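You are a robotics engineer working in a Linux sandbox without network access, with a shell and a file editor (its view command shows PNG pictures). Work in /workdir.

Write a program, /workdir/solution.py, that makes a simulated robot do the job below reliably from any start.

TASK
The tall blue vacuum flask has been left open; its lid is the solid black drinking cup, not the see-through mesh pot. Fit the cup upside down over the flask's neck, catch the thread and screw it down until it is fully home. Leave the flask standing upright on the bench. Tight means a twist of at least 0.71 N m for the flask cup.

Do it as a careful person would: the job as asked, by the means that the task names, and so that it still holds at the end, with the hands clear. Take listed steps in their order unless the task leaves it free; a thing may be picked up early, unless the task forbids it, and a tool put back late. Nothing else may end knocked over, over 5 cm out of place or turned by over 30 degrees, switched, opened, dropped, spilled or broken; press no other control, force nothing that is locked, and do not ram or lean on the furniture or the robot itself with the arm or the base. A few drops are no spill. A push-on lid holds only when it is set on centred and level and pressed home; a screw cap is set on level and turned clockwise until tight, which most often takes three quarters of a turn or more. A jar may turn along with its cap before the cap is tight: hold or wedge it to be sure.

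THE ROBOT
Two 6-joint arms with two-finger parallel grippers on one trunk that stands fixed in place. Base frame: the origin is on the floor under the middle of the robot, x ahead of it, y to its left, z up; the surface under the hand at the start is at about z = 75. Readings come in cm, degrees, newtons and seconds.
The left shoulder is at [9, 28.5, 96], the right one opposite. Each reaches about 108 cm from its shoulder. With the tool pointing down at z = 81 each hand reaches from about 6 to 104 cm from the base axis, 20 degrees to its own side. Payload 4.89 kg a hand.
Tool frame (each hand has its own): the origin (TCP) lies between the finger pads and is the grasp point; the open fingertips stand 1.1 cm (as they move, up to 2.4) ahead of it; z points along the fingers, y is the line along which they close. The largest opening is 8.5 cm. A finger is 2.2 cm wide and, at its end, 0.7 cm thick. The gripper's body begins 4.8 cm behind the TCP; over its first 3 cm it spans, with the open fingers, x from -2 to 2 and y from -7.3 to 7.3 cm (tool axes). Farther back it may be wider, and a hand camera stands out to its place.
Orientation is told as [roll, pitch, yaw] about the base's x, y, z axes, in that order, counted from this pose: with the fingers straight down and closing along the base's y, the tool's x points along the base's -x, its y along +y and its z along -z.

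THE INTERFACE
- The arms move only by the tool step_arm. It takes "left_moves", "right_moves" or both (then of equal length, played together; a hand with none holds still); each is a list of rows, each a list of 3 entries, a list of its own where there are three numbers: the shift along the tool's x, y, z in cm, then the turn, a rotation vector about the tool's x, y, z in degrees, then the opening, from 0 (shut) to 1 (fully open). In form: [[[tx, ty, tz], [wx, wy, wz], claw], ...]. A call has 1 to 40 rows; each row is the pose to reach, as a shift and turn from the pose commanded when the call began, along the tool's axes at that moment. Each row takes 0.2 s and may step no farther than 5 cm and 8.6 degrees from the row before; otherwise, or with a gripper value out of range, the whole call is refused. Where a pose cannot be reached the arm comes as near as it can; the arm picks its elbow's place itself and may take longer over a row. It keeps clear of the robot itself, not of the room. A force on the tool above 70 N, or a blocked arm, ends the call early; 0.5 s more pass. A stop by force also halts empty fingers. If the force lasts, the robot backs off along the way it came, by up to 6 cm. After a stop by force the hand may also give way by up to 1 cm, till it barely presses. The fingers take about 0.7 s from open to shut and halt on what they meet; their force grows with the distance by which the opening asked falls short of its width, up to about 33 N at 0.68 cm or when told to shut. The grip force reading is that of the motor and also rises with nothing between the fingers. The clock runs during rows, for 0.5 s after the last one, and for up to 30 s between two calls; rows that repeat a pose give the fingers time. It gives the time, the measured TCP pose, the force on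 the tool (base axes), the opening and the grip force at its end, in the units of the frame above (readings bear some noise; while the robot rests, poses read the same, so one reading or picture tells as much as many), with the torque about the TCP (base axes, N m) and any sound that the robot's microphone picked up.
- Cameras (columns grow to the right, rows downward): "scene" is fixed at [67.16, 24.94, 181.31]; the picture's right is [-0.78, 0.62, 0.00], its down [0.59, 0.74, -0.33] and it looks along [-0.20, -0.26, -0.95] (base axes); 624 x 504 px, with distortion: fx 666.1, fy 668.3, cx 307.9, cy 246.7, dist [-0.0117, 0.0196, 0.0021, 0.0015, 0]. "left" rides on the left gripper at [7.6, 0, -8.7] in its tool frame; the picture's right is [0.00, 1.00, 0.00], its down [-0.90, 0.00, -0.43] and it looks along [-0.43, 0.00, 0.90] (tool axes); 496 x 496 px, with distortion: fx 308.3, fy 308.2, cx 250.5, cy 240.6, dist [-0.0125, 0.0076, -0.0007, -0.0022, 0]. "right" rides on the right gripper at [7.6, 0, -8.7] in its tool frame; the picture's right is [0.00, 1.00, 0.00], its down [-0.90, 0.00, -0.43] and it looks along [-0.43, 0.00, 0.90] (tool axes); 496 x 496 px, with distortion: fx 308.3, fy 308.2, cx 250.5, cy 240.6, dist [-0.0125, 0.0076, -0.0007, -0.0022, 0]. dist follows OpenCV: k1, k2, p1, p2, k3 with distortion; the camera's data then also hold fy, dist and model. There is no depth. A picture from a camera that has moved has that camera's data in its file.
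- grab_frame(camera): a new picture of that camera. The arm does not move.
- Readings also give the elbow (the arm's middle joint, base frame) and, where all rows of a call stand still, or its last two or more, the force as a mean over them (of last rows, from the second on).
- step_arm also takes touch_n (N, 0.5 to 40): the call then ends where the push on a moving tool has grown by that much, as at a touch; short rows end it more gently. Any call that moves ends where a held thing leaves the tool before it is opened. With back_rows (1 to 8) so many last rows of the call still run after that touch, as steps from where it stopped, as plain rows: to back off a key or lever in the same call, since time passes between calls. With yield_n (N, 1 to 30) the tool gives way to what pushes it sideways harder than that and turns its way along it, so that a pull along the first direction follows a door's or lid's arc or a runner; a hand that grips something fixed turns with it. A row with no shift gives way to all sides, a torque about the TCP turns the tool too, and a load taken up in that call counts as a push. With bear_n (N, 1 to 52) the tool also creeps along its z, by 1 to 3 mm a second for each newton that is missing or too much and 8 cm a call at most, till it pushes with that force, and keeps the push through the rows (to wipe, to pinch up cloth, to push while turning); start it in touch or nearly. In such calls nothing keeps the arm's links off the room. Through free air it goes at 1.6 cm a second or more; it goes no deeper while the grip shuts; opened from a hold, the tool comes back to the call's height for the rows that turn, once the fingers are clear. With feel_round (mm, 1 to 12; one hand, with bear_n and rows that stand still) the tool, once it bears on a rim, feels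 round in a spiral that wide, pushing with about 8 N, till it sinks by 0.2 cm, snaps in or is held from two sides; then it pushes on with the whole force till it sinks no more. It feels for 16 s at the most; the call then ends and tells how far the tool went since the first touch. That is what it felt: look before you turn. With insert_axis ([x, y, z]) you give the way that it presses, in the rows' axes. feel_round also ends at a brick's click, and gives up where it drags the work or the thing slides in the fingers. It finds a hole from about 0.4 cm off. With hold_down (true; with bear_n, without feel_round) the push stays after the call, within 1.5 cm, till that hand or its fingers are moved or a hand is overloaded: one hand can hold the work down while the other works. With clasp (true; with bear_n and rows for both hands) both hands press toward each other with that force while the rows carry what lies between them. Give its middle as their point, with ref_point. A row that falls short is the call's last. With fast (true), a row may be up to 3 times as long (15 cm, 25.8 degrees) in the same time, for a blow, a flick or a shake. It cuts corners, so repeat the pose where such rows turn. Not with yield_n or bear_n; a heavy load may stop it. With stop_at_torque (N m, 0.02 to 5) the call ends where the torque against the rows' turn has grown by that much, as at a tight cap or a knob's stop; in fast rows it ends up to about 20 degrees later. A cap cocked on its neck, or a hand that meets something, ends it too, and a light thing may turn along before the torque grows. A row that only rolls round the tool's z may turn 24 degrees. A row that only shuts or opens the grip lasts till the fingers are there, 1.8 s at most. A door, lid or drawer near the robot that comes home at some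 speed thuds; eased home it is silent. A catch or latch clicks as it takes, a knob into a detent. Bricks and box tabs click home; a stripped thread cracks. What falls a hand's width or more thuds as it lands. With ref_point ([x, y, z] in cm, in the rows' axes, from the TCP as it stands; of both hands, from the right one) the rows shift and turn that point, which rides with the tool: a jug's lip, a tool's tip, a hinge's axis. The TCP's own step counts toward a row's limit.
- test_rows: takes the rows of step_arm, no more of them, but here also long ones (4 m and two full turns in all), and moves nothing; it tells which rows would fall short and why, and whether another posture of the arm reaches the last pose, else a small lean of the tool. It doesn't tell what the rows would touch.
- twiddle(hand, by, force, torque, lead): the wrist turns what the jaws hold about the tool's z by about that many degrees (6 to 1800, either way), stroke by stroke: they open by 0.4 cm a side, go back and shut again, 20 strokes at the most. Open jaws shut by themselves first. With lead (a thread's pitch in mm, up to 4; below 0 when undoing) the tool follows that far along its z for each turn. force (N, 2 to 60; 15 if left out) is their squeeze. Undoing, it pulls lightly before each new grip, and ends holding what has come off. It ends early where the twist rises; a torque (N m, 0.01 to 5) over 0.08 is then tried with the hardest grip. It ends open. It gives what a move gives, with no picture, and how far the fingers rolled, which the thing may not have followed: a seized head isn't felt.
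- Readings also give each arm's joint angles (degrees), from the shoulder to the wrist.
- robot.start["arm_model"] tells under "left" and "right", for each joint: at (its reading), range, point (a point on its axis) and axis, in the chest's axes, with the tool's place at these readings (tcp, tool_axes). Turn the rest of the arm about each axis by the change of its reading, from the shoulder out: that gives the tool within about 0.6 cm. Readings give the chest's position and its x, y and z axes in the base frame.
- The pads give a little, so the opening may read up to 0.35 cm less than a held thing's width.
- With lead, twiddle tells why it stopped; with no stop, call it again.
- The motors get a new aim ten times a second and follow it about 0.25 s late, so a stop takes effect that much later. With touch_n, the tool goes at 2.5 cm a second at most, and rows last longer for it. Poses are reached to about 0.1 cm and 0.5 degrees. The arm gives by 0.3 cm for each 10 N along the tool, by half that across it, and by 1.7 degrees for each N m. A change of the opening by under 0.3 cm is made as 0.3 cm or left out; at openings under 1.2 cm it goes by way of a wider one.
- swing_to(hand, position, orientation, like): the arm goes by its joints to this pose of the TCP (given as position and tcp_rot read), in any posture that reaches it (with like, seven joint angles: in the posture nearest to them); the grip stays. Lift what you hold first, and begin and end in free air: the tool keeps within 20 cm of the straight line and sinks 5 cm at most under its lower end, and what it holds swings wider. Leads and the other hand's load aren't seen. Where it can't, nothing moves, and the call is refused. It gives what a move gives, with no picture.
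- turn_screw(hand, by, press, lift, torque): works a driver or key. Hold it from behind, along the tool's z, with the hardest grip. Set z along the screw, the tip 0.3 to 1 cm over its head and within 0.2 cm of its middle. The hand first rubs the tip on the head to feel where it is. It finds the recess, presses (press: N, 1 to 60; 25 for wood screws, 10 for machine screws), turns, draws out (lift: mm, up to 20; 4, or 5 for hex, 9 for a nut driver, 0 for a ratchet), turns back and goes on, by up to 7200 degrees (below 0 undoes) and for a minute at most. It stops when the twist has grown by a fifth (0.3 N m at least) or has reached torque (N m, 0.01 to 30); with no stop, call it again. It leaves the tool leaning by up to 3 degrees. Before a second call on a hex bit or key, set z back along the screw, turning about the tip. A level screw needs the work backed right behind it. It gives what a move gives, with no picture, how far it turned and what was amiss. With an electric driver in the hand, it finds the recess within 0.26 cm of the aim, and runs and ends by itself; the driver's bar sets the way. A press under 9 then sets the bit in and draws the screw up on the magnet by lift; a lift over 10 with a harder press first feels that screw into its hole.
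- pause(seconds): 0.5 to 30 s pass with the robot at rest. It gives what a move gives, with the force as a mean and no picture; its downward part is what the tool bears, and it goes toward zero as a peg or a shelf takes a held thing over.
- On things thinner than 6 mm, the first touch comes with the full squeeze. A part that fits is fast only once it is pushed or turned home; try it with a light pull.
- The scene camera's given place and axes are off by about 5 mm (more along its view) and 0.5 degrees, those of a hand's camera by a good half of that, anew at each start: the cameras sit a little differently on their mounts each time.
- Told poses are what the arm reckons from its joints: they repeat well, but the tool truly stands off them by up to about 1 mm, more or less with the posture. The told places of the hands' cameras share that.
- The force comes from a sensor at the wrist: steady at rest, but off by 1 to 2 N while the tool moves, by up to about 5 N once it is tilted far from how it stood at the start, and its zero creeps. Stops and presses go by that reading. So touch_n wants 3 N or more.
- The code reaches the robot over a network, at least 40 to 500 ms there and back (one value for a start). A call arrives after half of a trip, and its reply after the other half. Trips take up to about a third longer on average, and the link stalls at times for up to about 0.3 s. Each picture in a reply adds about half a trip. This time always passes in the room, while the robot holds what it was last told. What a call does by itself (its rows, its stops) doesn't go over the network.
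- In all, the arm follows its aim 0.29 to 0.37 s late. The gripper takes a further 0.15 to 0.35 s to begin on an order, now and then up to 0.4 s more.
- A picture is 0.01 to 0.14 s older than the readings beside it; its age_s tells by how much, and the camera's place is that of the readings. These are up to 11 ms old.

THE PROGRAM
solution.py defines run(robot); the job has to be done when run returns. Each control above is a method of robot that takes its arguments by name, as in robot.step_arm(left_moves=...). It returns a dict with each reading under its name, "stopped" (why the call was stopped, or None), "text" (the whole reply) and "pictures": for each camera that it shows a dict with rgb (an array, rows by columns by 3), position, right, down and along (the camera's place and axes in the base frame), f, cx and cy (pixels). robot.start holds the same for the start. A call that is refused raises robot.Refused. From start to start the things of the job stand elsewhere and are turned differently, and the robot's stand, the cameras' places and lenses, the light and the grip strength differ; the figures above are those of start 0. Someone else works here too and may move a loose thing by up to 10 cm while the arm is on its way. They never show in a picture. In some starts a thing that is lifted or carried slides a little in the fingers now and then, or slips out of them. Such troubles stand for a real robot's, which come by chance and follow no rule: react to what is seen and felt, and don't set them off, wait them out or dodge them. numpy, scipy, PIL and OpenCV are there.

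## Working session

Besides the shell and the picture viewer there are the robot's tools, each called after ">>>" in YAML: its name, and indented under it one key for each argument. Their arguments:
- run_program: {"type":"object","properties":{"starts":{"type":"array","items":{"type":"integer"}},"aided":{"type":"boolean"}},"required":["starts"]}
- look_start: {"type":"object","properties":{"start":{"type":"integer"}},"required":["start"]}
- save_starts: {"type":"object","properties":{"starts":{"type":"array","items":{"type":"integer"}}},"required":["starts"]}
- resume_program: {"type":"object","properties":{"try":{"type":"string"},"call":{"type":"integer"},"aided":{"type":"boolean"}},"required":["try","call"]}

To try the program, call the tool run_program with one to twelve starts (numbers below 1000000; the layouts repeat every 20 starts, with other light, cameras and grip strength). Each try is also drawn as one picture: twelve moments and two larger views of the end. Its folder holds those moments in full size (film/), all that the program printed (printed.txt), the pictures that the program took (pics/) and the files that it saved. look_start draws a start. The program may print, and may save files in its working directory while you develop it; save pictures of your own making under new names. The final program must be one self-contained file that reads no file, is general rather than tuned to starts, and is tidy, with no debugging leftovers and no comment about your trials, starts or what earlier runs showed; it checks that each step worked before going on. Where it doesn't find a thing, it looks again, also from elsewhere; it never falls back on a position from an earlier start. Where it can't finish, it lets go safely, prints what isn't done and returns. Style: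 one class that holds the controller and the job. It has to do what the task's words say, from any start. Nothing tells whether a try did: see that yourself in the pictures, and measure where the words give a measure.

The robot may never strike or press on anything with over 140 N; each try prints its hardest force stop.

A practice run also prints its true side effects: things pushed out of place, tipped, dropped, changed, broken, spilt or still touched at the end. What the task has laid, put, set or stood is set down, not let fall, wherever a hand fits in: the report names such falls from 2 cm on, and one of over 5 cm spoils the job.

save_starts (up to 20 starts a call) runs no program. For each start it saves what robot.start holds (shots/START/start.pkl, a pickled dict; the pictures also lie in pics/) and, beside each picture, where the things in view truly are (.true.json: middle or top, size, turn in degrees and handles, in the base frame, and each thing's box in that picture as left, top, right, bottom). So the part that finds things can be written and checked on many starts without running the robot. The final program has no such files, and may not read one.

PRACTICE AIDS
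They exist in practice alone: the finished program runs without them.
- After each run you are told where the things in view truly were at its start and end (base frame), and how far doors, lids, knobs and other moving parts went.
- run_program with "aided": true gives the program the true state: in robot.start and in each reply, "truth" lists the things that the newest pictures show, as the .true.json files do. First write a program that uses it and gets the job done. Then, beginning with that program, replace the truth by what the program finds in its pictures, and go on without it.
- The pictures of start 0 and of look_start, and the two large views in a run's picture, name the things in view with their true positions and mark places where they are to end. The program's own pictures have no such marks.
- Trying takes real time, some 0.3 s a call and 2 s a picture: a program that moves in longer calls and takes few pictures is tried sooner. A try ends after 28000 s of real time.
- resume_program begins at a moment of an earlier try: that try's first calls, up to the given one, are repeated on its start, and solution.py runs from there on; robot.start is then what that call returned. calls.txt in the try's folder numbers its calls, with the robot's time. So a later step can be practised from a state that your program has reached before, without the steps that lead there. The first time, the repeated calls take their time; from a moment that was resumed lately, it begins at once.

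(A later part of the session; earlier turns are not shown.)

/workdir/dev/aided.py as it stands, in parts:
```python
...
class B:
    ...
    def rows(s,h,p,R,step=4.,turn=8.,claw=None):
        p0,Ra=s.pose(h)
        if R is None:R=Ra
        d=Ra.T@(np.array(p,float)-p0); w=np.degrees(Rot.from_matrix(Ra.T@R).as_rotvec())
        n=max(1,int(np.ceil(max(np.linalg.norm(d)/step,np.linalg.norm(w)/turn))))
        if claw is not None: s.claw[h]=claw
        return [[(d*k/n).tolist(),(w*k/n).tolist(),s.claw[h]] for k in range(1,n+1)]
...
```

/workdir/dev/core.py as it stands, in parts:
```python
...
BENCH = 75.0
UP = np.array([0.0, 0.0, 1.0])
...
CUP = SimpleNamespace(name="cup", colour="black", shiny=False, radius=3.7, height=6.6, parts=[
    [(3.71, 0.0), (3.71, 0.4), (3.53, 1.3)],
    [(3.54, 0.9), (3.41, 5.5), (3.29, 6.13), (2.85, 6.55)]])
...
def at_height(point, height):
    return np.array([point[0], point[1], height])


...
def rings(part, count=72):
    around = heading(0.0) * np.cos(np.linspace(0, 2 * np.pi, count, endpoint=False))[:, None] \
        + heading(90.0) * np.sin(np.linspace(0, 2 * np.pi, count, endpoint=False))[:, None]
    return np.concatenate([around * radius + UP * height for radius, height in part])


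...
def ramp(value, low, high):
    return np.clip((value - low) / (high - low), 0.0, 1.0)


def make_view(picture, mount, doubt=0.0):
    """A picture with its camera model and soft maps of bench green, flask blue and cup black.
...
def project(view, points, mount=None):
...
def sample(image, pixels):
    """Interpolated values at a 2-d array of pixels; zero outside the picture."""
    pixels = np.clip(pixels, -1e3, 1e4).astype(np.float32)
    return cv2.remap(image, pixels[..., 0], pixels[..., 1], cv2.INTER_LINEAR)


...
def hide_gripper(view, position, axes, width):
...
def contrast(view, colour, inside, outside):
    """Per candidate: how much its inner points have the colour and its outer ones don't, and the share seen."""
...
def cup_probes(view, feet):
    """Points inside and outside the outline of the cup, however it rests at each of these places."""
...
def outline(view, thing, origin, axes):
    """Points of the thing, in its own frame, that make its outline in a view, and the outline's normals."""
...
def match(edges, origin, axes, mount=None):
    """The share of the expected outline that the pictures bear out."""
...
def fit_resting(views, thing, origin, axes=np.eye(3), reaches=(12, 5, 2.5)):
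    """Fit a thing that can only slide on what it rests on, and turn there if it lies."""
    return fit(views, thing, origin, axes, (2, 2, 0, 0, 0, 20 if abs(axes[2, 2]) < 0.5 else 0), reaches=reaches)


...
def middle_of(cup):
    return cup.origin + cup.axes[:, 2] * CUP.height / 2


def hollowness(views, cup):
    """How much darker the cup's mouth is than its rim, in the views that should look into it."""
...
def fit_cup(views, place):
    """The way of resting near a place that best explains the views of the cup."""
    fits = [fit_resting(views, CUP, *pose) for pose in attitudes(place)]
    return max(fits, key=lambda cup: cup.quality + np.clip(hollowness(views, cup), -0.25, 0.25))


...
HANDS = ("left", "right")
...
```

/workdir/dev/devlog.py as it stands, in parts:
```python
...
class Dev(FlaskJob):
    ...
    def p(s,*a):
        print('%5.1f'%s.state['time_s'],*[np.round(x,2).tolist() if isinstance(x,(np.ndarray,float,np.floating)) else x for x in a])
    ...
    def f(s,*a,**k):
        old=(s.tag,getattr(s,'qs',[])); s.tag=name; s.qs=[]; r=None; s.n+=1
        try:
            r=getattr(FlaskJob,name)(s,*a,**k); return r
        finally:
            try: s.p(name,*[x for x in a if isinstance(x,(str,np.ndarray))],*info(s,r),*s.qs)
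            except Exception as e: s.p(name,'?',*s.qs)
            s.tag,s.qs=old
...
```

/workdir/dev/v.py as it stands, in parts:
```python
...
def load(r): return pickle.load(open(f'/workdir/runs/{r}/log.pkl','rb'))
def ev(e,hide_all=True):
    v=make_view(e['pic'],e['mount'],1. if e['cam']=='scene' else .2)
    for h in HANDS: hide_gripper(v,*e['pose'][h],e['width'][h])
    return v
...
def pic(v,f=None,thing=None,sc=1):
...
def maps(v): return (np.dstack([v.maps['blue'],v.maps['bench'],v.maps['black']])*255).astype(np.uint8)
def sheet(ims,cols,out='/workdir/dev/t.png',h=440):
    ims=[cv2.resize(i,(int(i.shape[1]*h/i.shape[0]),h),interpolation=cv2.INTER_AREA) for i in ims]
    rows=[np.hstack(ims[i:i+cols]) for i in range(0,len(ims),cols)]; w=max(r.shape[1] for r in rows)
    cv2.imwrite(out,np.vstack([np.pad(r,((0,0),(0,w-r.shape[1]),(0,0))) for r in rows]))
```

```bash
cd /workdir; head -45 runs/022_start66/printed.txt | cut -c1-190; echo ======; head -32 runs/022_start61/printed.txt | cut -c1-190; echo =====; head -12 runs/022_start62/printed.txt | cut -c1-190
```

```text
  4.5 BELIEF early [9.77, -1.55, 0.0]
 22.5 inspect_flask right [9.08, -1.13] None 0.13 0.05
Setback: the flask isn't standing where it was.
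 49.2 inspect_flask right [0.04, -0.07] False 0.79 0.44
 67.8 inspect_flask left [0.09, -0.01] False 0.84 0.44
 97.0 inspect_cup [50.12, -6.7, 75.0] [49.99, -7.04, 78.3] [0.0, 0.0, 1.0] q 0.83 true [50.0, -7.0, 78.3] 90.0 0
 97.0 plan_grasp right 50 0.0 0.01 True False
 97.0 plan_hold -100.0 False
 97.0 BELIEF flask [3.45, -3.22, 0.0]
106.0 hold_flask [3.54, -3.22] 8.53 0.12/4.01
Setback: the flask isn't where it was.
135.8 inspect_flask right [0.05, -0.13] False 0.74 0.44
154.0 inspect_flask left [0.11, -0.0] False 0.84 0.44
182.5 inspect_cup [50.12, -6.7, 75.0] [49.99, -7.06, 78.3] [0.0, 0.0, 1.0] q 0.75 true [50.0, -7.0, 78.3] 90.0 0
182.5 plan_grasp right 50 0.0 0.01 True False
182.5 plan_hold -115.0 False
210.2 hold_flask [0.08, 0.02] 7.28 0.82/0.63 0.95/0.13 0.96/0.02 0.97/0.08
210.2 plan_grasp right 50 0.0 0.01 True False
210.2 BELIEF cup [-7.68, 3.73, 0.0]
214.0 pick_cup 7.28 8.53 0.00/0.00
214.0 take_cup
Setback: the cup isn't where it was.
255.6 inspect_flask right [0.02, -0.08] False 0.72 0.42
274.2 inspect_flask left [0.1, -0.01] False 0.83 0.43
301.8 inspect_cup [50.16, -7.12, 75.0] [50.0, -7.05, 78.3] [0.0, 0.0, 1.0] q 0.67 true [50.0, -7.0, 78.3] 90.0 0
301.8 plan_grasp right 320 0.0 0.02 True False
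301.8 plan_hold -115.0 False
328.4 hold_flask [0.06, 0.0] 7.28 0.89/0.54 0.95/0.12 0.95/0.02 0.97/0.05
328.4 plan_grasp right 320 0.0 0.02 True False
349.9 pick_cup 7.28 7.19 0.69/0.26 0.72/0.11 0.52/0.05
354.3 take_cup mouth[ 0.23 -0.    3.1 ] true[ 0.41 -0.04  3.85] tilt 0
358.3 MOVED aim_cup flask cup [49.9, -7.1, 107.4] [62.0, -8.8, 78.3] 180
358.3 aim_cup [0.06, 0.0]
358.3 seat_cup 29.03
Setback: the cup slipped from the right hand.
401.3 inspect_flask right [0.01, -0.1] False 0.69 0.44
419.6 inspect_flask left [0.1, -0.0] False 0.83 0.44
445.1 inspect_cup [38.47, 9.33, 75.0] [37.97, 9.01, 78.3] [0.0, 0.0, 1.0] q 0.38 true [62.0, -8.8, 78.3] 32.0 180
470.7 inspect_cup [62.43, -9.64, 75.0] [62.07, -8.76, 78.3] [0.0, 0.0, -1.0] q 0.43 true [62.0, -8.8, 78.3] 32.0 180
495.2 inspect_cup [43.84, 23.49, 75.0] [43.28, 23.52, 78.7] [-0.04, 1.0, 0.0] q 0.37 true [62.0, -8.8, 78.3] 32.0 180
519.5 inspect_cup [43.0, 29.0, 75.0] [43.26, 26.94, 78.3] [0.0, 0.0, 1.0] q 0.33 true [62.0, -8.8, 78.3] 32.0 180
Setback: the cup can't be seen.
625.7 inspect_flask right [0.04, -0.08] False 0.7 0.46
643.7 inspect_flask left [0.1, 0.0] False 0.83 0.41
671.2 inspect_cup [38.47, 9.36, 75.0] [37.97, 8.97, 78.3] [0.0, 0.0, 1.0] q 0.36 true [62.0, -8.8, 78.3] 32.0 180
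======
  4.1 BELIEF early [-2.34, 7.66, 0.0]
 22.4 inspect_flask right [-2.45, 8.19] None 0.05 0.04
Setback: the flask isn't standing where it was.
 47.1 inspect_flask left [-0.03, -0.02] False 0.92 0.43
 66.9 inspect_flask right [-0.03, -0.02] False 0.8 0.48
 95.0 inspect_cup [59.63, -1.39, 75.0] [59.99, -2.06, 78.3] [0.0, 0.0, 1.0] q 0.59 true [60.0, -2.0, 78.3] 90.0 0
118.9 inspect_cup [48.2, 14.85, 75.0] [47.85, 14.33, 78.3] [0.0, 0.0, 1.0] q 0.23 true [60.0, -2.0, 78.3] 90.0 0
142.3 inspect_cup [54.0, 29.0, 75.0] [53.12, 30.07, 78.7] [1.0, -0.04, 0.0] q 0.35 true [60.0, -2.0, 78.3] 90.0 0
164.9 inspect_cup [28.39, 20.65, 75.0] [28.16, 21.5, 78.7] [0.05, 1.0, 0.0] q 0.14 true [60.0, -2.0, 78.3] 90.0 0
164.9 plan_grasp right 50 0.0 0.31 False False
164.9 plan_rest [45.0, -6.0, 78.8] [0.0, 0.0, -1.0]
164.9 BELIEF cup [-1.05, 3.31, 0.0]
173.3 pick_cup 8.51 8.51 0.67/3.46
Setback: the cup isn't where it was.
201.2 inspect_flask right [-0.03, 0.01] False 0.79 0.47
219.2 inspect_flask left [-0.0, -0.02] False 0.91 0.38
248.1 inspect_cup [59.63, -1.39, 75.0] [59.99, -2.02, 78.3] [0.0, 0.0, 1.0] q 0.59 true [60.0, -2.0, 78.3] 90.0 0
271.7 inspect_cup [48.22, 14.85, 75.0] [47.77, 14.18, 78.3] [0.0, 0.0, 1.0] q 0.23 true [60.0, -2.0, 78.3] 90.0 0
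295.8 inspect_cup [53.96, 28.56, 75.0] [53.18, 30.09, 78.7] [1.0, -0.08, 0.0] q 0.36 true [60.0, -2.0, 78.3] 90.0 0
319.1 inspect_cup [28.7, 20.64, 75.0] [28.21, 20.59, 78.7] [-1.0, 0.04, 0.0] q 0.16 true [60.0, -2.0, 78.3] 90.0 0
319.1 plan_grasp right 270 0.0 0.04 True False
319.1 plan_hold -100.0 False
319.1 BELIEF flask [-1.99, 9.04, 0.0]
326.6 hold_flask [-1.99, 9.02] 8.51 0.00/0.00
Setback: the flask isn't where it was.
356.3 inspect_flask right [-0.02, -0.03] False 0.8 0.48
374.2 inspect_flask left [-0.03, -0.03] False 0.93 0.44
401.1 inspect_cup [59.63, -1.39, 75.0] [59.98, -2.08, 78.3] [0.0, 0.0, 1.0] q 0.58 true [60.0, -2.0, 78.3] 90.0 0
424.4 inspect_cup [48.23, 14.83, 75.0] [47.99, 14.9, 78.7] [-0.19, 0.98, 0.0] q 0.25 true [60.0, -2.0, 78.3] 90.0 0
448.1 inspect_cup [54.0, 29.0, 75.0] [53.1, 29.89, 78.7] [1.0, -0.04, 0.0] q 0.38 true [60.0, -2.0, 78.3] 90.0 0
470.8 inspect_cup [28.36, 20.68, 75.0] [28.13, 21.59, 78.7] [0.05, 1.0, 0.0] q 0.14 true [60.0, -2.0, 78.3] 90.0 0
470.8 plan_grasp right 270 0.0 0.04 True False
=====
  3.9 BELIEF early [4.93, -6.17, 0.0]
 20.2 inspect_flask right [4.66, -6.37] None 0.02 0.05
Setback: the flask isn't standing where it was.
 45.6 inspect_flask right [0.05, 0.0] False 0.85 0.42
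 63.1 inspect_flask left [0.11, -0.05] False 0.75 0.44
 90.2 inspect_cup [55.24, -7.07, 75.0] [55.02, -6.99, 78.3] [0.0, 0.0, 1.0] q 0.85 true [55.0, -7.0, 78.3] 90.0 0
 90.2 plan_grasp right 50 0.0 0.01 True False
 90.2 plan_hold -80.0 False
 90.2 BELIEF flask [1.0, 5.04, 0.0]
 97.8 hold_flask [1.11, 4.99] 8.51 0.37/1.72
Setback: the flask isn't where it was.
125.6 inspect_flask right [0.03, -0.01] False 0.91 0.45
```

```bash
cd /workdir/dev; cat > q.py <<'E'
from v import *
import itertools
def groups(run):
    L=load(run); return [list(g) for k,g in itertools.groupby([e for e in L if e['tag']=='inspect_cup'],key=lambda e:e['n'])]
E
python3 - <<'E'
from q import *
G=groups('022_start66'); print(len(G))
ims=[]
for gi,pl in ((3,(38.47,9.33,75)),(4,(62.43,-9.64,75)),(5,(43.84,23.49,75))):
    V=[ev(e) for e in G[gi]]; f=fit_cup(V,np.array(pl)); print(f.quality,f.origin,[ (e.expected,len(e.local),round(match([e],f.origin,f.axes),2)) for e in f.edges])
    for v in V:
        im=pic(v,f,CUP,2); c=(project(v,middle_of(f)[None])[0]*2).astype(int)
        im=np.pad(im,((200,200),(200,200),(0,0))); ims.append(im[c[1]+50:c[1]+350,c[0]+50:c[0]+350])
sheet(ims,4,h=340)
E
```

```text
39
0.37089201877934275 [37.9634309   9.02993577 75.        ] [(54, 36, np.float64(0.35)), (53, 36, np.float64(0.38)), (53, 35, np.float64(0.32)), (53, 45, np.float64(0.43))]
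0.411214953271028 [62.07646589 -8.76836798 81.6       ] [(52, 37, np.float64(0.33)), (52, 44, np.float64(0.31)), (52, 37, np.float64(0.25)), (58, 58, np.float64(0.72))]
0.3629032258064516 [40.06825743 23.45506389 78.7       ] [(61, 28, np.float64(0.36)), (59, 30, np.float64(0.34)), (61, 34, np.float64(0.28)), (67, 50, np.float64(0.46))]
```

View /workdir/dev/t.png

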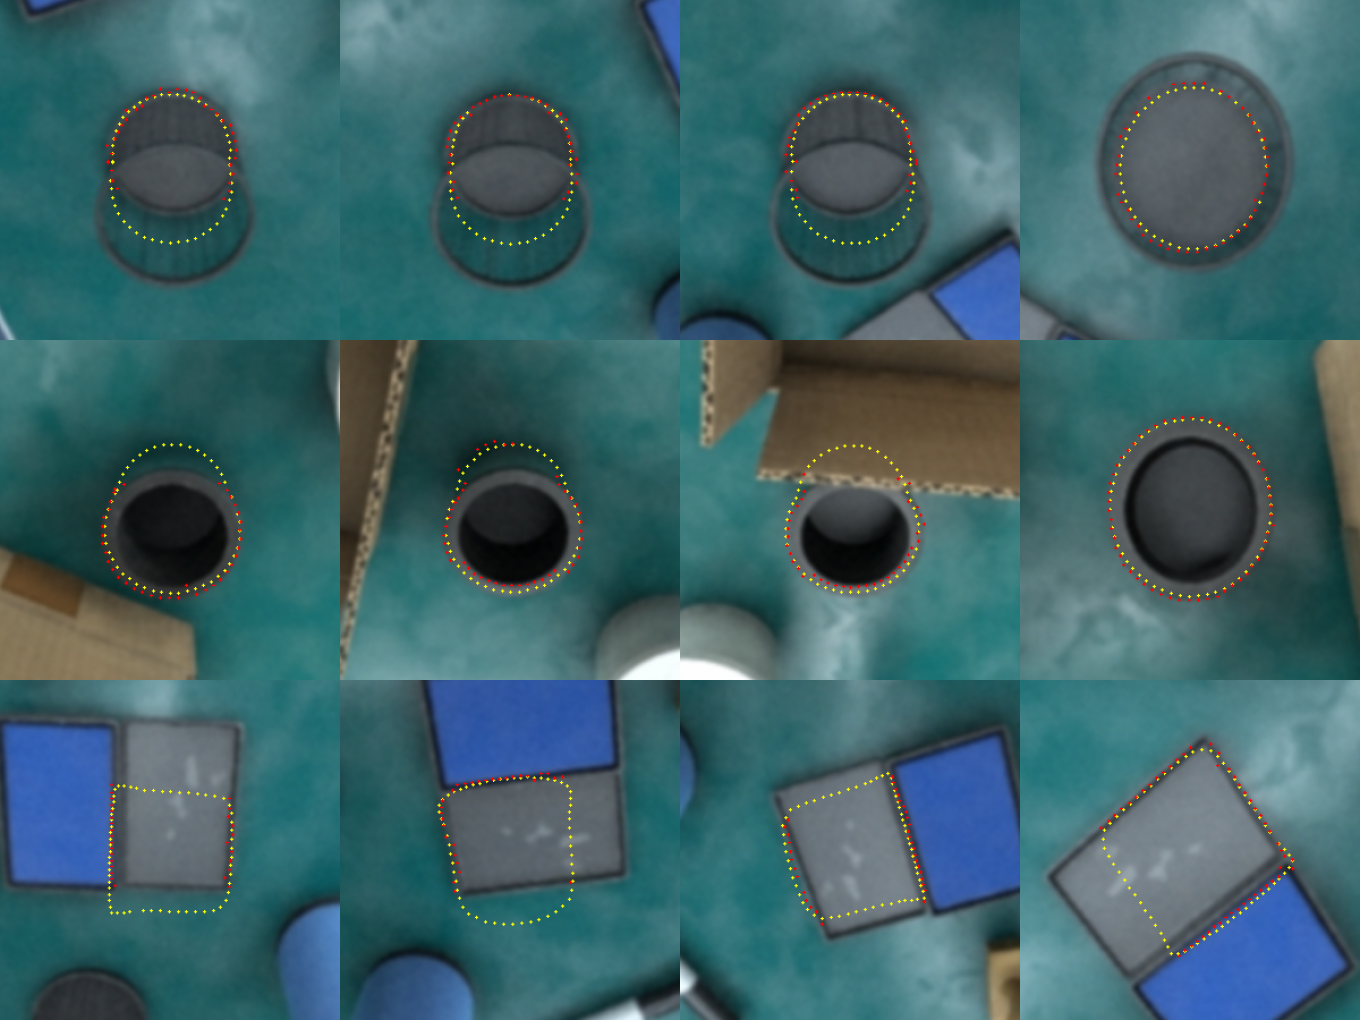

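```bash
cd /workdir/dev; cat > feat.py <<'E'
from q import *
import glob,os,pickle,sys
from multiprocessing import Pool
def one(run):
    out=[]
    try: G=groups(run)
    except Exception as e: return out
    last=None;seenp=[]
    L=load(run)
    for gi,g in enumerate(G):
        if len(g)<2: continue
        t=None
        for e in L:
            if e['n']<=g[0]['n'] and e['truth']: t=tr(e,'flask cup') or t
        V=[ev(e) for e in g]
        # place: from the poses
        P=np.array([e['pose'][e['cam']][0] for e in g]); A=[e['pose'][e['cam']][1] for e in g]
        pl=at_height(P[0]-8*A[0][:,0],BENCH)
        key=tuple(np.round(pl[:2]/2))
        if seenp.count(key)>=2: continue
        seenp.append(key)
        f=fit_cup(V,pl)
        true=None if t is None else np.linalg.norm((middle_of(f)-t['centre'])[:2])
        out.append(dict(run=run,gi=gi,pl=pl,origin=f.origin,axes=f.axes,q=f.quality,h=hollowness(V,f),err=true,tilt=t and t['tilt']))
    return out
if __name__=='__main__':
    runs=sorted(os.path.basename(os.path.dirname(p)) for p in glob.glob('/workdir/runs/*/log.pkl'))
    runs=[r for r in runs if r>='008']
    with Pool(2) as p: R=sum(p.map(one,runs,1),[])
    pickle.dump(R,open('feat.pkl','wb')); print(len(R))
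E
time OMP_NUM_THREADS=1 python3 feat.py; python3 - <<'E'
import pickle,numpy as np
R=pickle.load(open('/workdir/dev/feat.pkl','rb'))
for r in sorted(R,key=lambda r:(r['err'] is None or r['err']<2,r['q'])):
    if r['err'] is not None and (r['err']>2 or r['q']<.7 or r['tilt']): print(r['run'],r['gi'],np.round(r['origin'],1),round(r['axes'][2,2]),'q %.2f h %.2f err %.2f'%(r['q'],r['h'],r['err']),r['tilt'])
E
```

```text
135
019_start44 10 [29.4 -2.2 78.7] 0 q 0.08 h 0.00 err 31.96 0
019_start44 3 [31.3 10.5 78.7] 0 q 0.09 h 0.00 err 32.17 0
018_start47 4 [32.3 -1.2 78.7] 0 q 0.09 h 0.00 err 28.75 180
018_start54 4 [27.8  5.4 78.7] 0 q 0.09 h 0.00 err 37.97 180
019_start44 4 [27.9 -2.3 78.7] 0 q 0.09 h 0.00 err 33.37 0
019_start44 9 [31.3 10.6 78.7] 0 q 0.10 h 0.00 err 32.21 0
019_start44 11 [81.3  5.8 78.7] 0 q 0.12 h 0.00 err 18.96 0
019_start44 5 [78.9  4.5 75. ] 1 q 0.13 h 0.00 err 19.49 0
018_start44 6 [26.8 -2.9 78.7] 0 q 0.14 h 0.00 err 40.82 180
022_start61 3 [28.  24.3 78.7] 0 q 0.14 h 0.00 err 39.25 0
022_start61 7 [28.  24.5 78.7] 0 q 0.14 h 0.00 err 39.38 0
019_start44 24 [ 27.8 -22.   78.7] 0 q 0.16 h 0.04 err 47.80 0
019_start44 12 [ 27.8 -22.4  78.7] 0 q 0.18 h 0.08 err 48.08 0
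019_start44 6 [ 27.9 -22.7  78.7] 0 q 0.18 h 0.05 err 48.27 0
019_start44 30 [ 31.2 -26.1  78.7] 0 q 0.18 h 0.00 err 48.46 0
019_start44 18 [ 31.2 -26.3  78.7] 0 q 0.20 h 0.00 err 48.62 0
022_start61 1 [47.9 14.3 75. ] 1 q 0.23 h 0.00 err 20.36 0
019_start44 7 [47.6  8.9 75. ] 1 q 0.23 h 0.00 err 12.68 0
019_start44 1 [47.7  9.1 75. ] 1 q 0.24 h 0.00 err 12.58 0
018_start47 1 [50.  10.6 78.7] 0 q 0.25 h 0.00 err 22.15 180
022_start61 5 [47.8 14.2 75. ] 1 q 0.26 h 0.00 err 20.32 0
015_start42 1 [42.9  9.2 75. ] 1 q 0.26 h 0.00 err 12.03 90
018_start44 3 [47.8  9.2 75. ] 1 q 0.26 h 0.00 err 28.59 180
018_start54 1 [47.8  4.  75. ] 1 q 0.27 h 0.00 err 25.98 180
018_start41 1 [50.7 13.5 78.7] 0 q 0.27 h 0.00 err 21.36 90
018_start44 1 [47.8  9.2 75. ] 1 q 0.27 h 0.00 err 23.20 90
015_start40 1 [47.9  9.1 75. ] 1 q 0.29 h 0.00 err 24.85 90
015_start45 2 [42.7  9.9 75. ] 1 q 0.29 h 0.00 err 7.73 180
015_start42 3 [42.8  9.1 75. ] 1 q 0.29 h 0.00 err 15.32 180
019_start44 8 [53.  26.7 78.7] 0 q 0.30 h 0.00 err 15.10 0
015_start40 3 [47.9  9.1 75. ] 1 q 0.30 h 0.00 err 24.58 90
019_start44 20 [53.2 20.3 78.7] 0 q 0.30 h 0.00 err 15.29 0
019_start44 2 [49.8 25.2 78.7] 0 q 0.31 h 0.00 err 16.53 0
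017_start42 1 [42.3  9.4 75. ] 1 q 0.32 h 0.00 err 9.84 180
019_start44 14 [53.1 20.3 78.7] 0 q 0.32 h -0.03 err 15.30 0
022_start66 9 [42.9 20.3 78.7] 0 q 0.33 h 0.00 err 37.44 180
022_start66 6 [43.2 23.8 78.7] 0 q 0.33 h 0.00 err 40.53 180
015_start45 4 [42.  10.1 75. ] 1 q 0.33 h 0.00 err 31.98 180
022_start66 38 [43.5 29.5 78.7] 0 q 0.34 h 0.00 err 39.73 180
022_start66 10 [43.3 23.8 78.7] 0 q 0.34 h 0.00 err 40.49 180
018_start44 5 [53.3 26.8 78.7] 0 q 0.34 h 0.00 err 38.71 180
022_start61 6 [49.9 30.1 78.7] 0 q 0.34 h 0.00 err 32.58 0
018_start54 3 [49.9 18.5 78.7] 0 q 0.35 h 0.00 err 38.18 180
022_start66 5 [43.4 20.2 78.7] 0 q 0.37 h 0.00 err 37.37 180
022_start66 3 [38.  9. 75.] 1 q 0.37 h 0.00 err 29.93 180
022_start61 2 [49.8 30.  78.7] 0 q 0.38 h 0.00 err 32.58 0
022_start66 31 [43.2 23.8 78.7] 0 q 0.38 h 0.00 err 40.53 180
022_start66 7 [38.  9. 75.] 1 q 0.40 h 0.00 err 29.91 180
022_start66 17 [43.3 23.8 78.7] 0 q 0.40 h 0.00 err 40.56 180
018_start47 3 [53.1 29.6 78.7] 0 q 0.41 h 0.00 err 38.60 180
022_start66 4 [62.1 -8.8 81.6] -1 q 0.41 h 1.08 err 0.08 180
022_start66 8 [62.1 -8.8 81.6] -1 q 0.41 h 1.13 err 0.08 180
015_start45 3 [49.1  5.3 81.6] -1 q 0.50 h 1.03 err 0.13 180
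015_start45 1 [49.1  5.4 81.6] -1 q 0.51 h 1.04 err 0.13 180
018_start54 2 [ 59.3 -19.1  81.6] -1 q 0.53 h 1.03 err 0.12 180
015_start40 2 [72.6  1.5 78.7] 0 q 0.54 h 0.00 err 0.06 90
018_start44 4 [ 65.6 -13.   81.6] -1 q 0.55 h 0.57 err 0.09 180
015_start40 6 [72.3  1.5 78.7] 0 q 0.57 h 0.00 err 0.05 90
015_start40 8 [72.4  1.5 78.7] 0 q 0.59 h 0.00 err 0.06 90
022_start61 4 [60. -2. 75.] 1 q 0.59 h 0.00 err 0.02 0
018_start47 2 [ 55.4 -12.2  81.6] -1 q 0.59 h 1.08 err 0.04 180
015_start40 4 [72.4  1.5 78.7] 0 q 0.60 h 0.39 err 0.06 90
022_start61 0 [60.  -2.1 75. ] 1 q 0.60 h 0.00 err 0.06 0
015_start45 5 [ 35.1 -21.1  81.6] -1 q 0.66 h 1.03 err 0.04 180
022_start66 2 [50.  -7.1 75. ] 1 q 0.67 h 0.00 err 0.05 0
017_start42 2 [47.   0.7 81.6] -1 q 0.68 h 0.90 err 0.03 180
018_start56 1 [43.1  1.3 81.6] -1 q 0.72 h 0.98 err 0.09 180
015_start42 4 [45.2 -6.  81.6] -1 q 0.76 h 0.95 err 0.03 180
018_start41 2 [65.2  4.2 78.7] 0 q 0.79 h 0.00 err 0.09 90
017_start42 3 [ 39.6 -12.   78.7] 0 q 0.85 h 0.00 err 0.01 90
015_start42 2 [38.9 -5.5 78.7] 0 q 0.85 h 0.00 err 0.02 90
018_start44 8 [ 45.8 -15.3  78.7] 0 q 0.86 h 0.64 err 0.04 90
018_start41 3 [52.7 -0.1 78.7] 0 q 0.86 h 0.00 err 0.02 90
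018_start44 2 [62.3 -5.  78.7] 0 q 0.86 h 0.00 err 0.02 90
018_start56 2 [ 36.4 -17.8  78.7] 0 q 0.87 h 0.00 err 0.12 90
015_start40 12 [46.1 -9.8 78.7] 0 q 0.88 h 0.00 err 0.05 90
015_start40 10 [ 47.4 -13.2  78.7] 0 q 0.88 h 0.00 err 0.02 90
018_start47 5 [46.9 -9.5 78.7] 0 q 0.91 h 0.00 err 0.06 90
018_start54 5 [ 44.7 -14.7  78.7] 0 q 0.94 h 0.13 err 0.06 90
real	2m56.578s
user	5m17.964s
sys	0m3.798s
```

```bash
cd /workdir/dev; cat > feat2.py <<'E'
from q import *
R=pickle.load(open('feat.pkl','rb')); cache={}
def solidity(views,cup):
    out=[]
    for view in views:
        local,normals=outline(view,CUP,cup.origin,cup.axes)
        if len(local)<10: continue
        rim=cup.origin+local@cup.axes.T; mid=middle_of(cup)
        ins=np.vstack([mid+(rim-mid)*k for k in (.4,.8)]); outs=mid+(rim-mid)*1.25
        s,sh=contrast(view,'black',ins[None],outs[None]); out.append(s[0])
    return np.mean(out)
for r in R:
    if r['run'] not in cache: cache={r['run']:groups(r['run'])}
    V=[ev(e) for e in cache[r['run']][r['gi']]]
    cup=SimpleNamespace(origin=r['origin'],axes=r['axes'])
    r['s']=solidity(V,cup)
    r['s2']=np.mean([contrast(v,'black',*cup_probes(v,at_height(middle_of(cup),BENCH)[None]))[0][0] for v in V])
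for r in sorted(R,key=lambda r:(r['err'] is None or r['err']<2,r['q'])):
    if (r['err'] is None and r['q']<.7) or (r['err'] is not None and r['q']>.2 and (r['q']<.8 or r['s']<.7)): print(r['run'],np.round(r['origin'][:2]),round(r['axes'][2,2]),'q %.2f h %.2f s %.2f s2 %.2f'%(r['q'],r['h'],r['s'],r['s2']),r['err'] and r['err']<2)
E
python3 feat2.py
```

```text
022_start61 [48. 14.] 1 q 0.23 h 0.00 s 0.59 s2 0.65 False
019_start44 [48.  9.] 1 q 0.23 h 0.00 s 0.58 s2 0.58 False
019_start44 [48.  9.] 1 q 0.24 h 0.00 s 0.57 s2 0.64 False
018_start47 [50. 11.] 0 q 0.25 h 0.00 s 0.58 s2 0.67 False
022_start61 [48. 14.] 1 q 0.26 h 0.00 s 0.60 s2 0.69 False
015_start42 [43.  9.] 1 q 0.26 h 0.00 s 0.54 s2 0.71 False
018_start44 [48.  9.] 1 q 0.26 h 0.00 s 0.57 s2 0.69 False
018_start54 [48.  4.] 1 q 0.27 h 0.00 s 0.56 s2 0.71 False
018_start41 [51. 14.] 0 q 0.27 h 0.00 s 0.61 s2 0.70 False
018_start44 [48.  9.] 1 q 0.27 h 0.00 s 0.58 s2 0.69 False
015_start40 [48.  9.] 1 q 0.29 h 0.00 s 0.56 s2 0.71 False
015_start45 [43. 10.] 1 q 0.29 h 0.00 s 0.51 s2 0.64 False
015_start42 [43.  9.] 1 q 0.29 h 0.00 s 0.54 s2 0.71 False
019_start44 [53. 27.] 0 q 0.30 h 0.00 s 0.64 s2 0.60 False
015_start40 [48.  9.] 1 q 0.30 h 0.00 s 0.56 s2 0.71 False
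019_start44 [53. 20.] 0 q 0.30 h 0.00 s 0.63 s2 0.60 False
019_start44 [50. 25.] 0 q 0.31 h 0.00 s 0.66 s2 0.61 False
017_start42 [42.  9.] 1 q 0.32 h 0.00 s 0.52 s2 0.69 False
019_start44 [53. 20.] 0 q 0.32 h -0.03 s 0.64 s2 0.59 False
022_start66 [43. 20.] 0 q 0.33 h 0.00 s 0.47 s2 0.46 False
022_start66 [43. 24.] 0 q 0.33 h 0.00 s 0.55 s2 0.49 False
015_start45 [42. 10.] 1 q 0.33 h 0.00 s 0.57 s2 0.72 False
022_start66 [43. 30.] 0 q 0.34 h 0.00 s 0.46 s2 0.46 False
022_start66 [43. 24.] 0 q 0.34 h 0.00 s 0.52 s2 0.48 False
018_start44 [53. 27.] 0 q 0.34 h 0.00 s 0.66 s2 0.60 False
022_start61 [50. 30.] 0 q 0.34 h 0.00 s 0.65 s2 0.60 False
018_start54 [50. 19.] 0 q 0.35 h 0.00 s 0.62 s2 0.63 False
022_start66 [43. 20.] 0 q 0.37 h 0.00 s 0.47 s2 0.46 False
022_start66 [38.  9.] 1 q 0.37 h 0.00 s 0.68 s2 0.65 False
022_start61 [50. 30.] 0 q 0.38 h 0.00 s 0.61 s2 0.56 False
022_start66 [43. 24.] 0 q 0.38 h 0.00 s 0.48 s2 0.44 False
022_start66 [38.  9.] 1 q 0.40 h 0.00 s 0.67 s2 0.64 False
022_start66 [43. 24.] 0 q 0.40 h 0.00 s 0.51 s2 0.45 False
018_start47 [53. 30.] 0 q 0.41 h 0.00 s 0.69 s2 0.63 False
022_start66 [62. -9.] -1 q 0.41 h 1.08 s 0.79 s2 0.66 True
022_start66 [62. -9.] -1 q 0.41 h 1.13 s 0.80 s2 0.67 True
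015_start45 [49.  5.] -1 q 0.50 h 1.03 s 0.59 s2 0.53 True
015_start45 [49.  5.] -1 q 0.51 h 1.04 s 0.59 s2 0.53 True
018_start54 [ 59. -19.] -1 q 0.53 h 1.03 s 0.61 s2 0.54 True
015_start40 [73.  2.] 0 q 0.54 h 0.00 s 0.80 s2 0.79 True
018_start44 [ 66. -13.] -1 q 0.55 h 0.57 s 0.59 s2 0.49 True
015_start40 [72.  2.] 0 q 0.57 h 0.00 s 0.78 s2 0.80 True
015_start40 [72.  2.] 0 q 0.59 h 0.00 s 0.79 s2 0.80 True
022_start61 [60. -2.] 1 q 0.59 h 0.00 s 0.62 s2 0.67 True
018_start47 [ 55. -12.] -1 q 0.59 h 1.08 s 0.74 s2 0.63 True
015_start40 [72.  2.] 0 q 0.60 h 0.39 s 0.79 s2 0.78 True
022_start61 [60. -2.] 1 q 0.60 h 0.00 s 0.60 s2 0.65 True
015_start45 [ 35. -21.] -1 q 0.66 h 1.03 s 0.76 s2 0.69 True
022_start66 [50. -7.] 1 q 0.67 h 0.00 s 0.93 s2 0.87 True
017_start42 [47.  1.] -1 q 0.68 h 0.90 s 0.75 s2 0.63 True
018_start56 [43.  1.] -1 q 0.72 h 0.98 s 0.77 s2 0.68 True
022_start66 [50. -7.] 1 q 0.74 h 0.00 s 0.91 s2 0.84 True
015_start42 [45. -6.] -1 q 0.76 h 0.95 s 0.82 s2 0.69 True
015_start42 [60. -5.] 1 q 0.77 h 0.00 s 0.93 s2 0.94 True
018_start54 [ 60. -12.] 1 q 0.79 h 0.00 s 0.92 s2 0.95 True
018_start41 [65.  4.] 0 q 0.79 h 0.00 s 0.90 s2 0.91 True
018_start44 [60. -7.] 1 q 0.80 h 0.00 s 0.89 s2 0.92 True
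017_start45 [57.  2.] 1 q 0.80 h 0.00 s 0.88 s2 0.91 True
021_start74 [ 60. -12.] 1 q 0.80 h 0.00 s 0.92 s2 0.96 True
019_start54 [ 60. -12.] 1 q 0.80 h 0.00 s 0.92 s2 0.95 True
```

```bash
cd /workdir/dev; python3 - <<'E'
from q import *
G=groups('022_start61')
ims=[];ms=[]
V=[ev(e) for e in G[0]]; f=fit_cup(V,np.array([59.63,-1.39,75])); print(f.quality,f.origin,[ (e.expected,len(e.local),round(match([e],f.origin,f.axes),2)) for e in f.edges])
for v in V:
    c=(project(v,middle_of(f)[None])[0]*2).astype(int)
    for im,l in ((pic(v,f,CUP,2),ims),(cv2.resize(maps(v),None,fx=2,fy=2),ms)):
        im=np.pad(im,((200,200),(200,200),(0,0))); l.append(im[c[1]+50:c[1]+350,c[0]+50:c[0]+350])
    print(v.rgb[c[1]//2,c[0]//2], v.mount.round(2))
sheet(ims+ms,4,h=340)
E
```

```text
0.5971563981042654 [59.98405944 -2.0590267  75.        ] [(53, 53, np.float64(0.96)), (53, 53, np.float64(0.87)), (52, 13, np.float64(0.25)), (53, 16, np.float64(0.3))]
[71.169106 57.71232  47.947174] [-0.14  0.06 -0.08 -0.03  0.16  0.22]
[85.4428   70.77021  59.712402] [-0.14  0.06 -0.08 -0.03  0.16  0.22]
[112.683945  93.979614  79.4819  ] [-0.14  0.06 -0.08 -0.03  0.16  0.22]
[123.783066 102.843895  88.346085] [-0.14  0.06 -0.08 -0.03  0.16  0.22]
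```

View /workdir/dev/t.png

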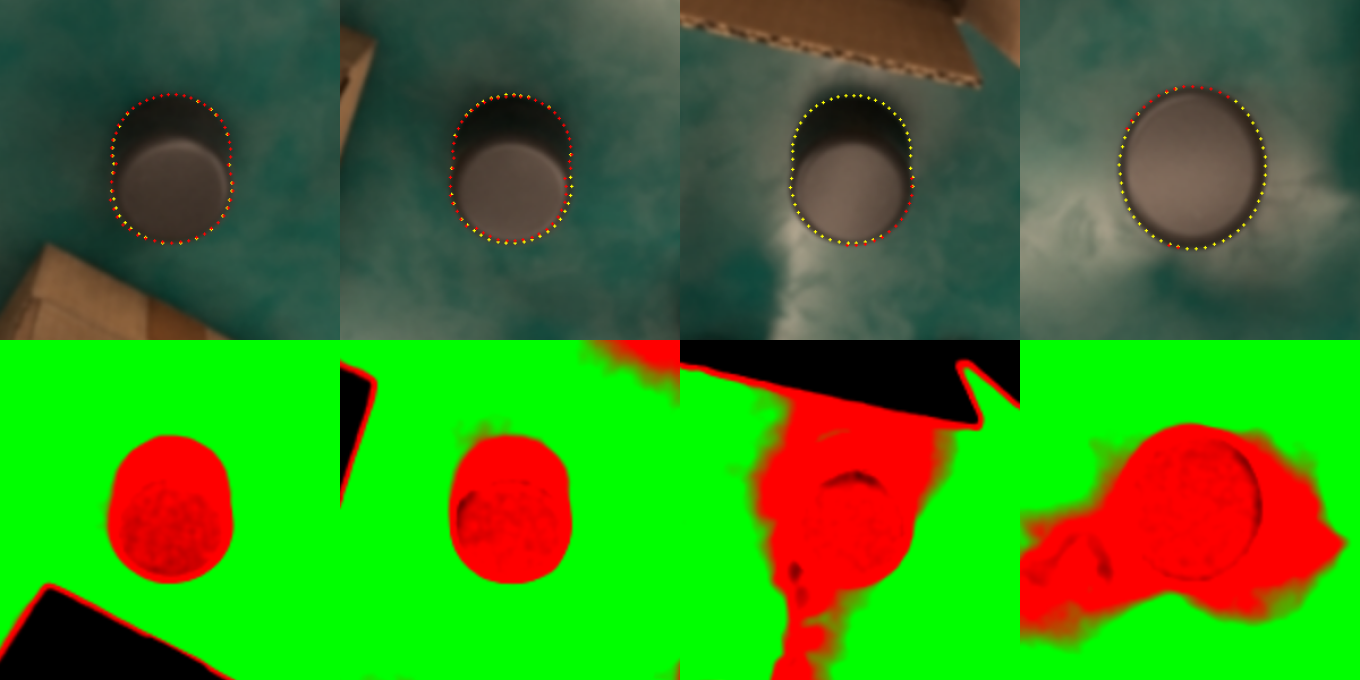

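```bash
cd /workdir/dev; cat > wb.py <<'E'
from q import *
import glob,os
seen=set(); rows=[]
for run in sorted(os.path.basename(os.path.dirname(p)) for p in glob.glob('/workdir/runs/*/log.pkl')):
    st=run.split('_')[1]
    if run<'008' or st in seen: continue
    try: G=groups(run)
    except Exception: continue
    if not G: continue
    seen.add(st); g=G[0]
    P=g[0]['pose'][g[0]['cam']]; pl=at_height(P[0]-8*P[1][:,0],BENCH)
    out=[]
    for e in g:
        v=ev(e); r,gr,b=np.moveaxis(v.rgb,2,0)
        red=np.log((r+8)/(gr+8)); bl=np.log((b+8)/(gr+8)); plain=(red<-.4)&(bl<.1)
        top=sample(v.rgb,project(v,pl+UP*6.6+rings([(1,0),(.4,0)],12))[None])[0].mean(0)
        out.append([np.log(top[0]/top[1]),np.log(top[2]/top[1]),top[1],np.median(bl[plain]),np.median(red[plain]),np.percentile(red[plain],10),np.median(gr[plain]),plain.mean()])
    o=np.median(out,axis=0); rows.append((o[0],st,g[0]['cam'],o))
for _,st,c,o in sorted(rows): print(st.ljust(9),c[0],'cup r %.2f b %.2f g %3.0f | bench b %.2f r %.2f r10 %.2f g %3.0f share %.2f'%tuple(o))
E
python3 wb.py
```

```text
start66   r cup r -0.06 b 0.03 g  98 | bench b 0.00 r -0.76 r10 -1.04 g 102 share 0.40
start106  r cup r -0.05 b 0.05 g  80 | bench b 0.02 r -0.76 r10 -1.05 g  79 share 0.40
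start62   r cup r -0.03 b -0.03 g 119 | bench b -0.04 r -0.73 r10 -1.00 g 121 share 0.38
start110  r cup r -0.02 b 0.05 g  94 | bench b 0.02 r -0.72 r10 -1.00 g  97 share 0.41
start32   r cup r -0.02 b -0.03 g 124 | bench b -0.05 r -0.71 r10 -0.98 g 129 share 0.39
start50   r cup r -0.01 b -0.02 g  89 | bench b -0.04 r -0.72 r10 -1.00 g  87 share 0.38
start112  r cup r -0.00 b -0.05 g 106 | bench b -0.06 r -0.70 r10 -0.97 g 109 share 0.37
start52   r cup r 0.00 b -0.01 g 106 | bench b -0.03 r -0.71 r10 -0.99 g 104 share 0.38
start56   r cup r 0.00 b -0.07 g  84 | bench b -0.08 r -0.69 r10 -0.96 g  86 share 0.36
start60   r cup r 0.00 b 0.01 g  93 | bench b -0.01 r -0.70 r10 -0.97 g  95 share 0.38
start108  r cup r 0.01 b -0.02 g 108 | bench b -0.04 r -0.69 r10 -0.96 g 108 share 0.37
start40   r cup r 0.01 b -0.00 g 105 | bench b -0.03 r -0.70 r10 -0.96 g 104 share 0.38
start65   r cup r 0.01 b -0.05 g 102 | bench b -0.07 r -0.69 r10 -0.96 g 102 share 0.37
start74   r cup r 0.02 b -0.08 g  79 | bench b -0.09 r -0.68 r10 -0.96 g  80 share 0.36
start54   r cup r 0.02 b -0.01 g  77 | bench b -0.04 r -0.69 r10 -0.97 g  80 share 0.38
start118  r cup r 0.02 b -0.00 g  87 | bench b -0.02 r -0.69 r10 -0.96 g  88 share 0.37
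start42   r cup r 0.03 b -0.03 g 107 | bench b -0.05 r -0.68 r10 -0.94 g 104 share 0.37
start119  r cup r 0.03 b -0.06 g 114 | bench b -0.08 r -0.68 r10 -0.94 g 116 share 0.36
start116  r cup r 0.04 b -0.04 g  76 | bench b -0.06 r -0.66 r10 -0.94 g  79 share 0.35
start67   r cup r 0.04 b -0.09 g  99 | bench b -0.10 r -0.67 r10 -0.94 g 103 share 0.38
start114  r cup r 0.04 b -0.04 g  70 | bench b -0.06 r -0.66 r10 -0.93 g  81 share 0.36
start47   r cup r 0.04 b -0.04 g  84 | bench b -0.06 r -0.69 r10 -0.96 g  88 share 0.38
start45   r cup r 0.04 b -0.05 g  63 | bench b -0.07 r -0.70 r10 -0.99 g  64 share 0.37
start111  r cup r 0.05 b -0.04 g 100 | bench b -0.06 r -0.67 r10 -0.93 g 105 share 0.36
start63   r cup r 0.05 b -0.03 g  84 | bench b -0.05 r -0.65 r10 -0.91 g  88 share 0.36
start117  r cup r 0.06 b -0.04 g  84 | bench b -0.05 r -0.66 r10 -0.93 g  92 share 0.35
start44   r cup r 0.06 b -0.08 g  93 | bench b -0.10 r -0.65 r10 -0.91 g 101 share 0.36
start103  r cup r 0.08 b -0.06 g  87 | bench b -0.08 r -0.62 r10 -0.89 g  91 share 0.33
start115  r cup r 0.09 b -0.09 g  91 | bench b -0.11 r -0.63 r10 -0.89 g  90 share 0.32
start41   r cup r 0.09 b -0.03 g  98 | bench b -0.05 r -0.63 r10 -0.89 g  99 share 0.33
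start61   r cup r 0.19 b -0.16 g  82 | bench b -0.17 r -0.57 r10 -0.81 g  82 share 0.26
```

```bash
cd /workdir/dev; cat > wb2.py <<'E'
from q import *
import glob,os,collections
seen=set(); D=collections.defaultdict(list); A=collections.defaultdict(list)
def stat(e):
    rgb=cv2.GaussianBlur(np.asarray(e['pic']['rgb'],np.float32),(0,0),1.1); r,gr,b=np.moveaxis(rgb,2,0)
    red=np.log((r+8)/(gr+8)); bl=np.log((b+8)/(gr+8)); plain=(red<-.4)&(bl<.1)
    if plain.mean()<.02: return None
    red2=np.log((r+1)/(gr+1))
    return np.array([np.percentile(red[plain],10),np.percentile(red[plain],2),np.percentile(red2[plain],10),np.median(bl[plain]),plain.mean()])
for run in sorted(os.path.basename(os.path.dirname(p)) for p in glob.glob('/workdir/runs/*/log.pkl')):
    st=run.split('_')[1]
    if run<'016' or st in seen: continue
    seen.add(st); L=load(run)[:45]
    for c in ('left','right','scene'):
        S=[(e['tag'],stat(e)) for e in L if e['cam']==c]; S=[s for s in S if s[1] is not None]
        if not S: continue
        ref=np.median([s for t,s in S if t=='inspect_flask'] or [S[0][1]],axis=0); A[c].append(S[0][1])
        for t,s in S: D[c,t].append(np.append((s-ref)[:4],s[4]))
for k in sorted(D): d=np.array(D[k]); print(k,len(d),d.mean(0).round(2),d.std(0).round(2))
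for c in A: d=np.array(A[c]); print(c,d.mean(0).round(2),d.std(0).round(2))
E
python3 wb2.py
```

```text
('left', '') 99 [0.05 0.1  0.07 0.   0.38] [0.02 0.04 0.03 0.   0.06]
('left', 'aim_cup') 1 [-0.03 -0.01 -0.06  0.    0.19] [0. 0. 0. 0. 0.]
('left', 'capped') 1 [-0.05 -0.05 -0.07  0.    0.37] [0. 0. 0. 0. 0.]
('left', 'hold_flask') 72 [0.23 0.3  0.21 0.   0.05] [0.13 0.16 0.13 0.01 0.02]
('left', 'inspect_cup') 31 [0.02 0.07 0.02 0.   0.32] [0.04 0.04 0.05 0.   0.07]
('left', 'inspect_flask') 141 [ 0.01  0.02  0.01 -0.    0.4 ] [0.04 0.08 0.05 0.   0.05]
('left', 'pick_cup') 6 [ 0.03 -0.02  0.03  0.    0.36] [0.02 0.02 0.03 0.   0.02]
('left', 'take_cup') 2 [ 0.07 -0.01  0.05 -0.    0.34] [0.01 0.02 0.01 0.   0.  ]
('right', '') 95 [ 0.12  0.14  0.14 -0.01  0.29] [0.03 0.05 0.04 0.   0.05]
('right', 'aim_cup') 13 [-0.  -0.   0.  -0.   0.3] [0.01 0.03 0.01 0.   0.03]
('right', 'capped') 21 [-0.06 -0.08 -0.07 -0.    0.36] [0.03 0.02 0.04 0.   0.03]
('right', 'hold_flask') 2 [ 0.24  0.33  0.24 -0.01  0.03] [0.02 0.02 0.01 0.   0.  ]
('right', 'inspect_cup') 184 [-0.01 -0.03 -0.02 -0.    0.37] [0.06 0.07 0.08 0.   0.06]
('right', 'inspect_flask') 159 [-0.01 -0.03 -0.01 -0.    0.4 ] [0.03 0.07 0.05 0.   0.07]
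('right', 'pick_cup') 91 [-0.02 -0.05 -0.04 -0.    0.36] [0.04 0.04 0.06 0.   0.05]
('right', 'take_cup') 24 [-0.03  0.03 -0.1  -0.    0.4 ] [0.03 0.04 0.06 0.   0.03]
('scene', '') 105 [0.   0.01 0.01 0.   0.34] [0.01 0.01 0.02 0.   0.05]
left [-0.88 -1.02 -0.99 -0.05  0.4 ] [0.03 0.04 0.04 0.04 0.04]
right [-0.8  -0.94 -0.9  -0.06  0.33] [0.04 0.05 0.05 0.04 0.05]
scene [-0.94 -1.09 -1.04 -0.05  0.33] [0.05 0.05 0.06 0.03 0.04]
```

```bash
cd /workdir/dev; cat > bench.py <<'E'
from q import *
import core,sys
from multiprocessing import Pool
R=pickle.load(open('feat.pkl','rb'))
def mk(k,rel):
    def make(picture,mount,doubt=0.):
        v=core.make_view(picture,mount,doubt)
        red,green,blue=np.moveaxis(cv2.GaussianBlur(v.rgb,(0,0),.8),2,0)+8
        plain=(red<.67*green)&(blue<1.1*green)
        warmth,light=(np.median((green/blue)[plain])/1.04,np.median(green[plain])) if plain.mean()>.02 else (1.,118.)
        red,blue=red/warmth**k,blue*warmth
        redness,blueness=np.log(red/green),np.log(blue/green)+.04
        greenness=ramp(green-red,8,18) if rel<2 else ramp((green-red)/light,.07,.16)
        bench=greenness*(1-ramp(np.abs(blueness),.12,.2))
        grey=(1-greenness)*(1-ramp(np.abs(blueness),.15,.25))*(1-ramp(redness,.17,.27))
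        bright=ramp(green/light,1.4,1.75) if rel else ramp(green,153,188)
        v.maps=dict(bench=bench,blue=ramp(blueness,.08,.2)*ramp(blue-red,8,22),black=np.maximum(grey*(1-bright),bench*(1-ramp(green/light,.37,.48))))
        return v
    return make
VAR=dict(old=core.make_view,k8=mk(.8,0),k1=mk(1.,0),k8r=mk(.8,1),k8rr=mk(.8,2))
def one(run):
    G=groups(run); out=[]
    for r in R:
        if r['run']!=run or r['q']<.2: continue
        row=[]
        for name,m in VAR.items():
            V=[]
            for e in G[r['gi']]:
                v=m(e['pic'],e['mount']); [hide_gripper(v,*e['pose'][h],e['width'][h]) for h in HANDS]; V.append(v)
            row.append(fit_resting(V,CUP,r['origin']+[.2,.1,0],r['axes']).quality)
        true=r['q']>.5 if r['err'] is None else r['err']<2
        out.append((true,round(r['axes'][2,2]),run,row))
    return out
if __name__=='__main__':
    with Pool(2) as p: O=sum(p.map(one,sorted({r['run'] for r in R}),1),[])
    print(list(VAR))
    for t,a in ((1,1),(1,0),(1,-1),(0,1),(0,0)):
        d=np.array([o[3] for o in O if o[0]==t and o[1]==a]); print(t,a,len(d),'mean',d.mean(0).round(2),'min',d.min(0).round(2),'max',d.max(0).round(2))
    for o in O:
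        if o[0] and o[1]==1 and min(o[3])<.75: print(o[2],np.round(o[3],2))
E
time OMP_NUM_THREADS=1 python3 bench.py
```

```text
['old', 'k8', 'k1', 'k8r', 'k8rr']
1 1 59 mean [0.84 0.86 0.86 0.86 0.87] min [0.58 0.7  0.7  0.7  0.7 ] max [0.96 0.96 0.96 0.95 0.95]
1 0 15 mean [0.79 0.8  0.79 0.79 0.79] min [0.54 0.54 0.53 0.53 0.55] max [0.93 0.94 0.94 0.94 0.92]
1 -1 11 mean [0.58 0.59 0.6  0.6  0.61] min [0.41 0.4  0.4  0.4  0.42] max [0.76 0.76 0.76 0.76 0.76]
0 1 16 mean [0.29 0.3  0.31 0.3  0.31] min [0.23 0.24 0.23 0.24 0.26] max [0.38 0.37 0.37 0.37 0.37]
0 0 18 mean [0.31 0.31 0.32 0.32 0.31] min [0.23 0.24 0.25 0.24 0.23] max [0.38 0.38 0.38 0.38 0.38]
016_start110 [0.79 0.76 0.75 0.77 0.78]
022_start61 [0.6  0.82 0.86 0.83 0.88]
022_start61 [0.58 0.84 0.87 0.84 0.86]
022_start66 [0.73 0.8  0.78 0.8  0.8 ]
022_start66 [0.68 0.7  0.7  0.7  0.7 ]
real	1m8.896s
user	1m56.201s
sys	0m2.555s
```

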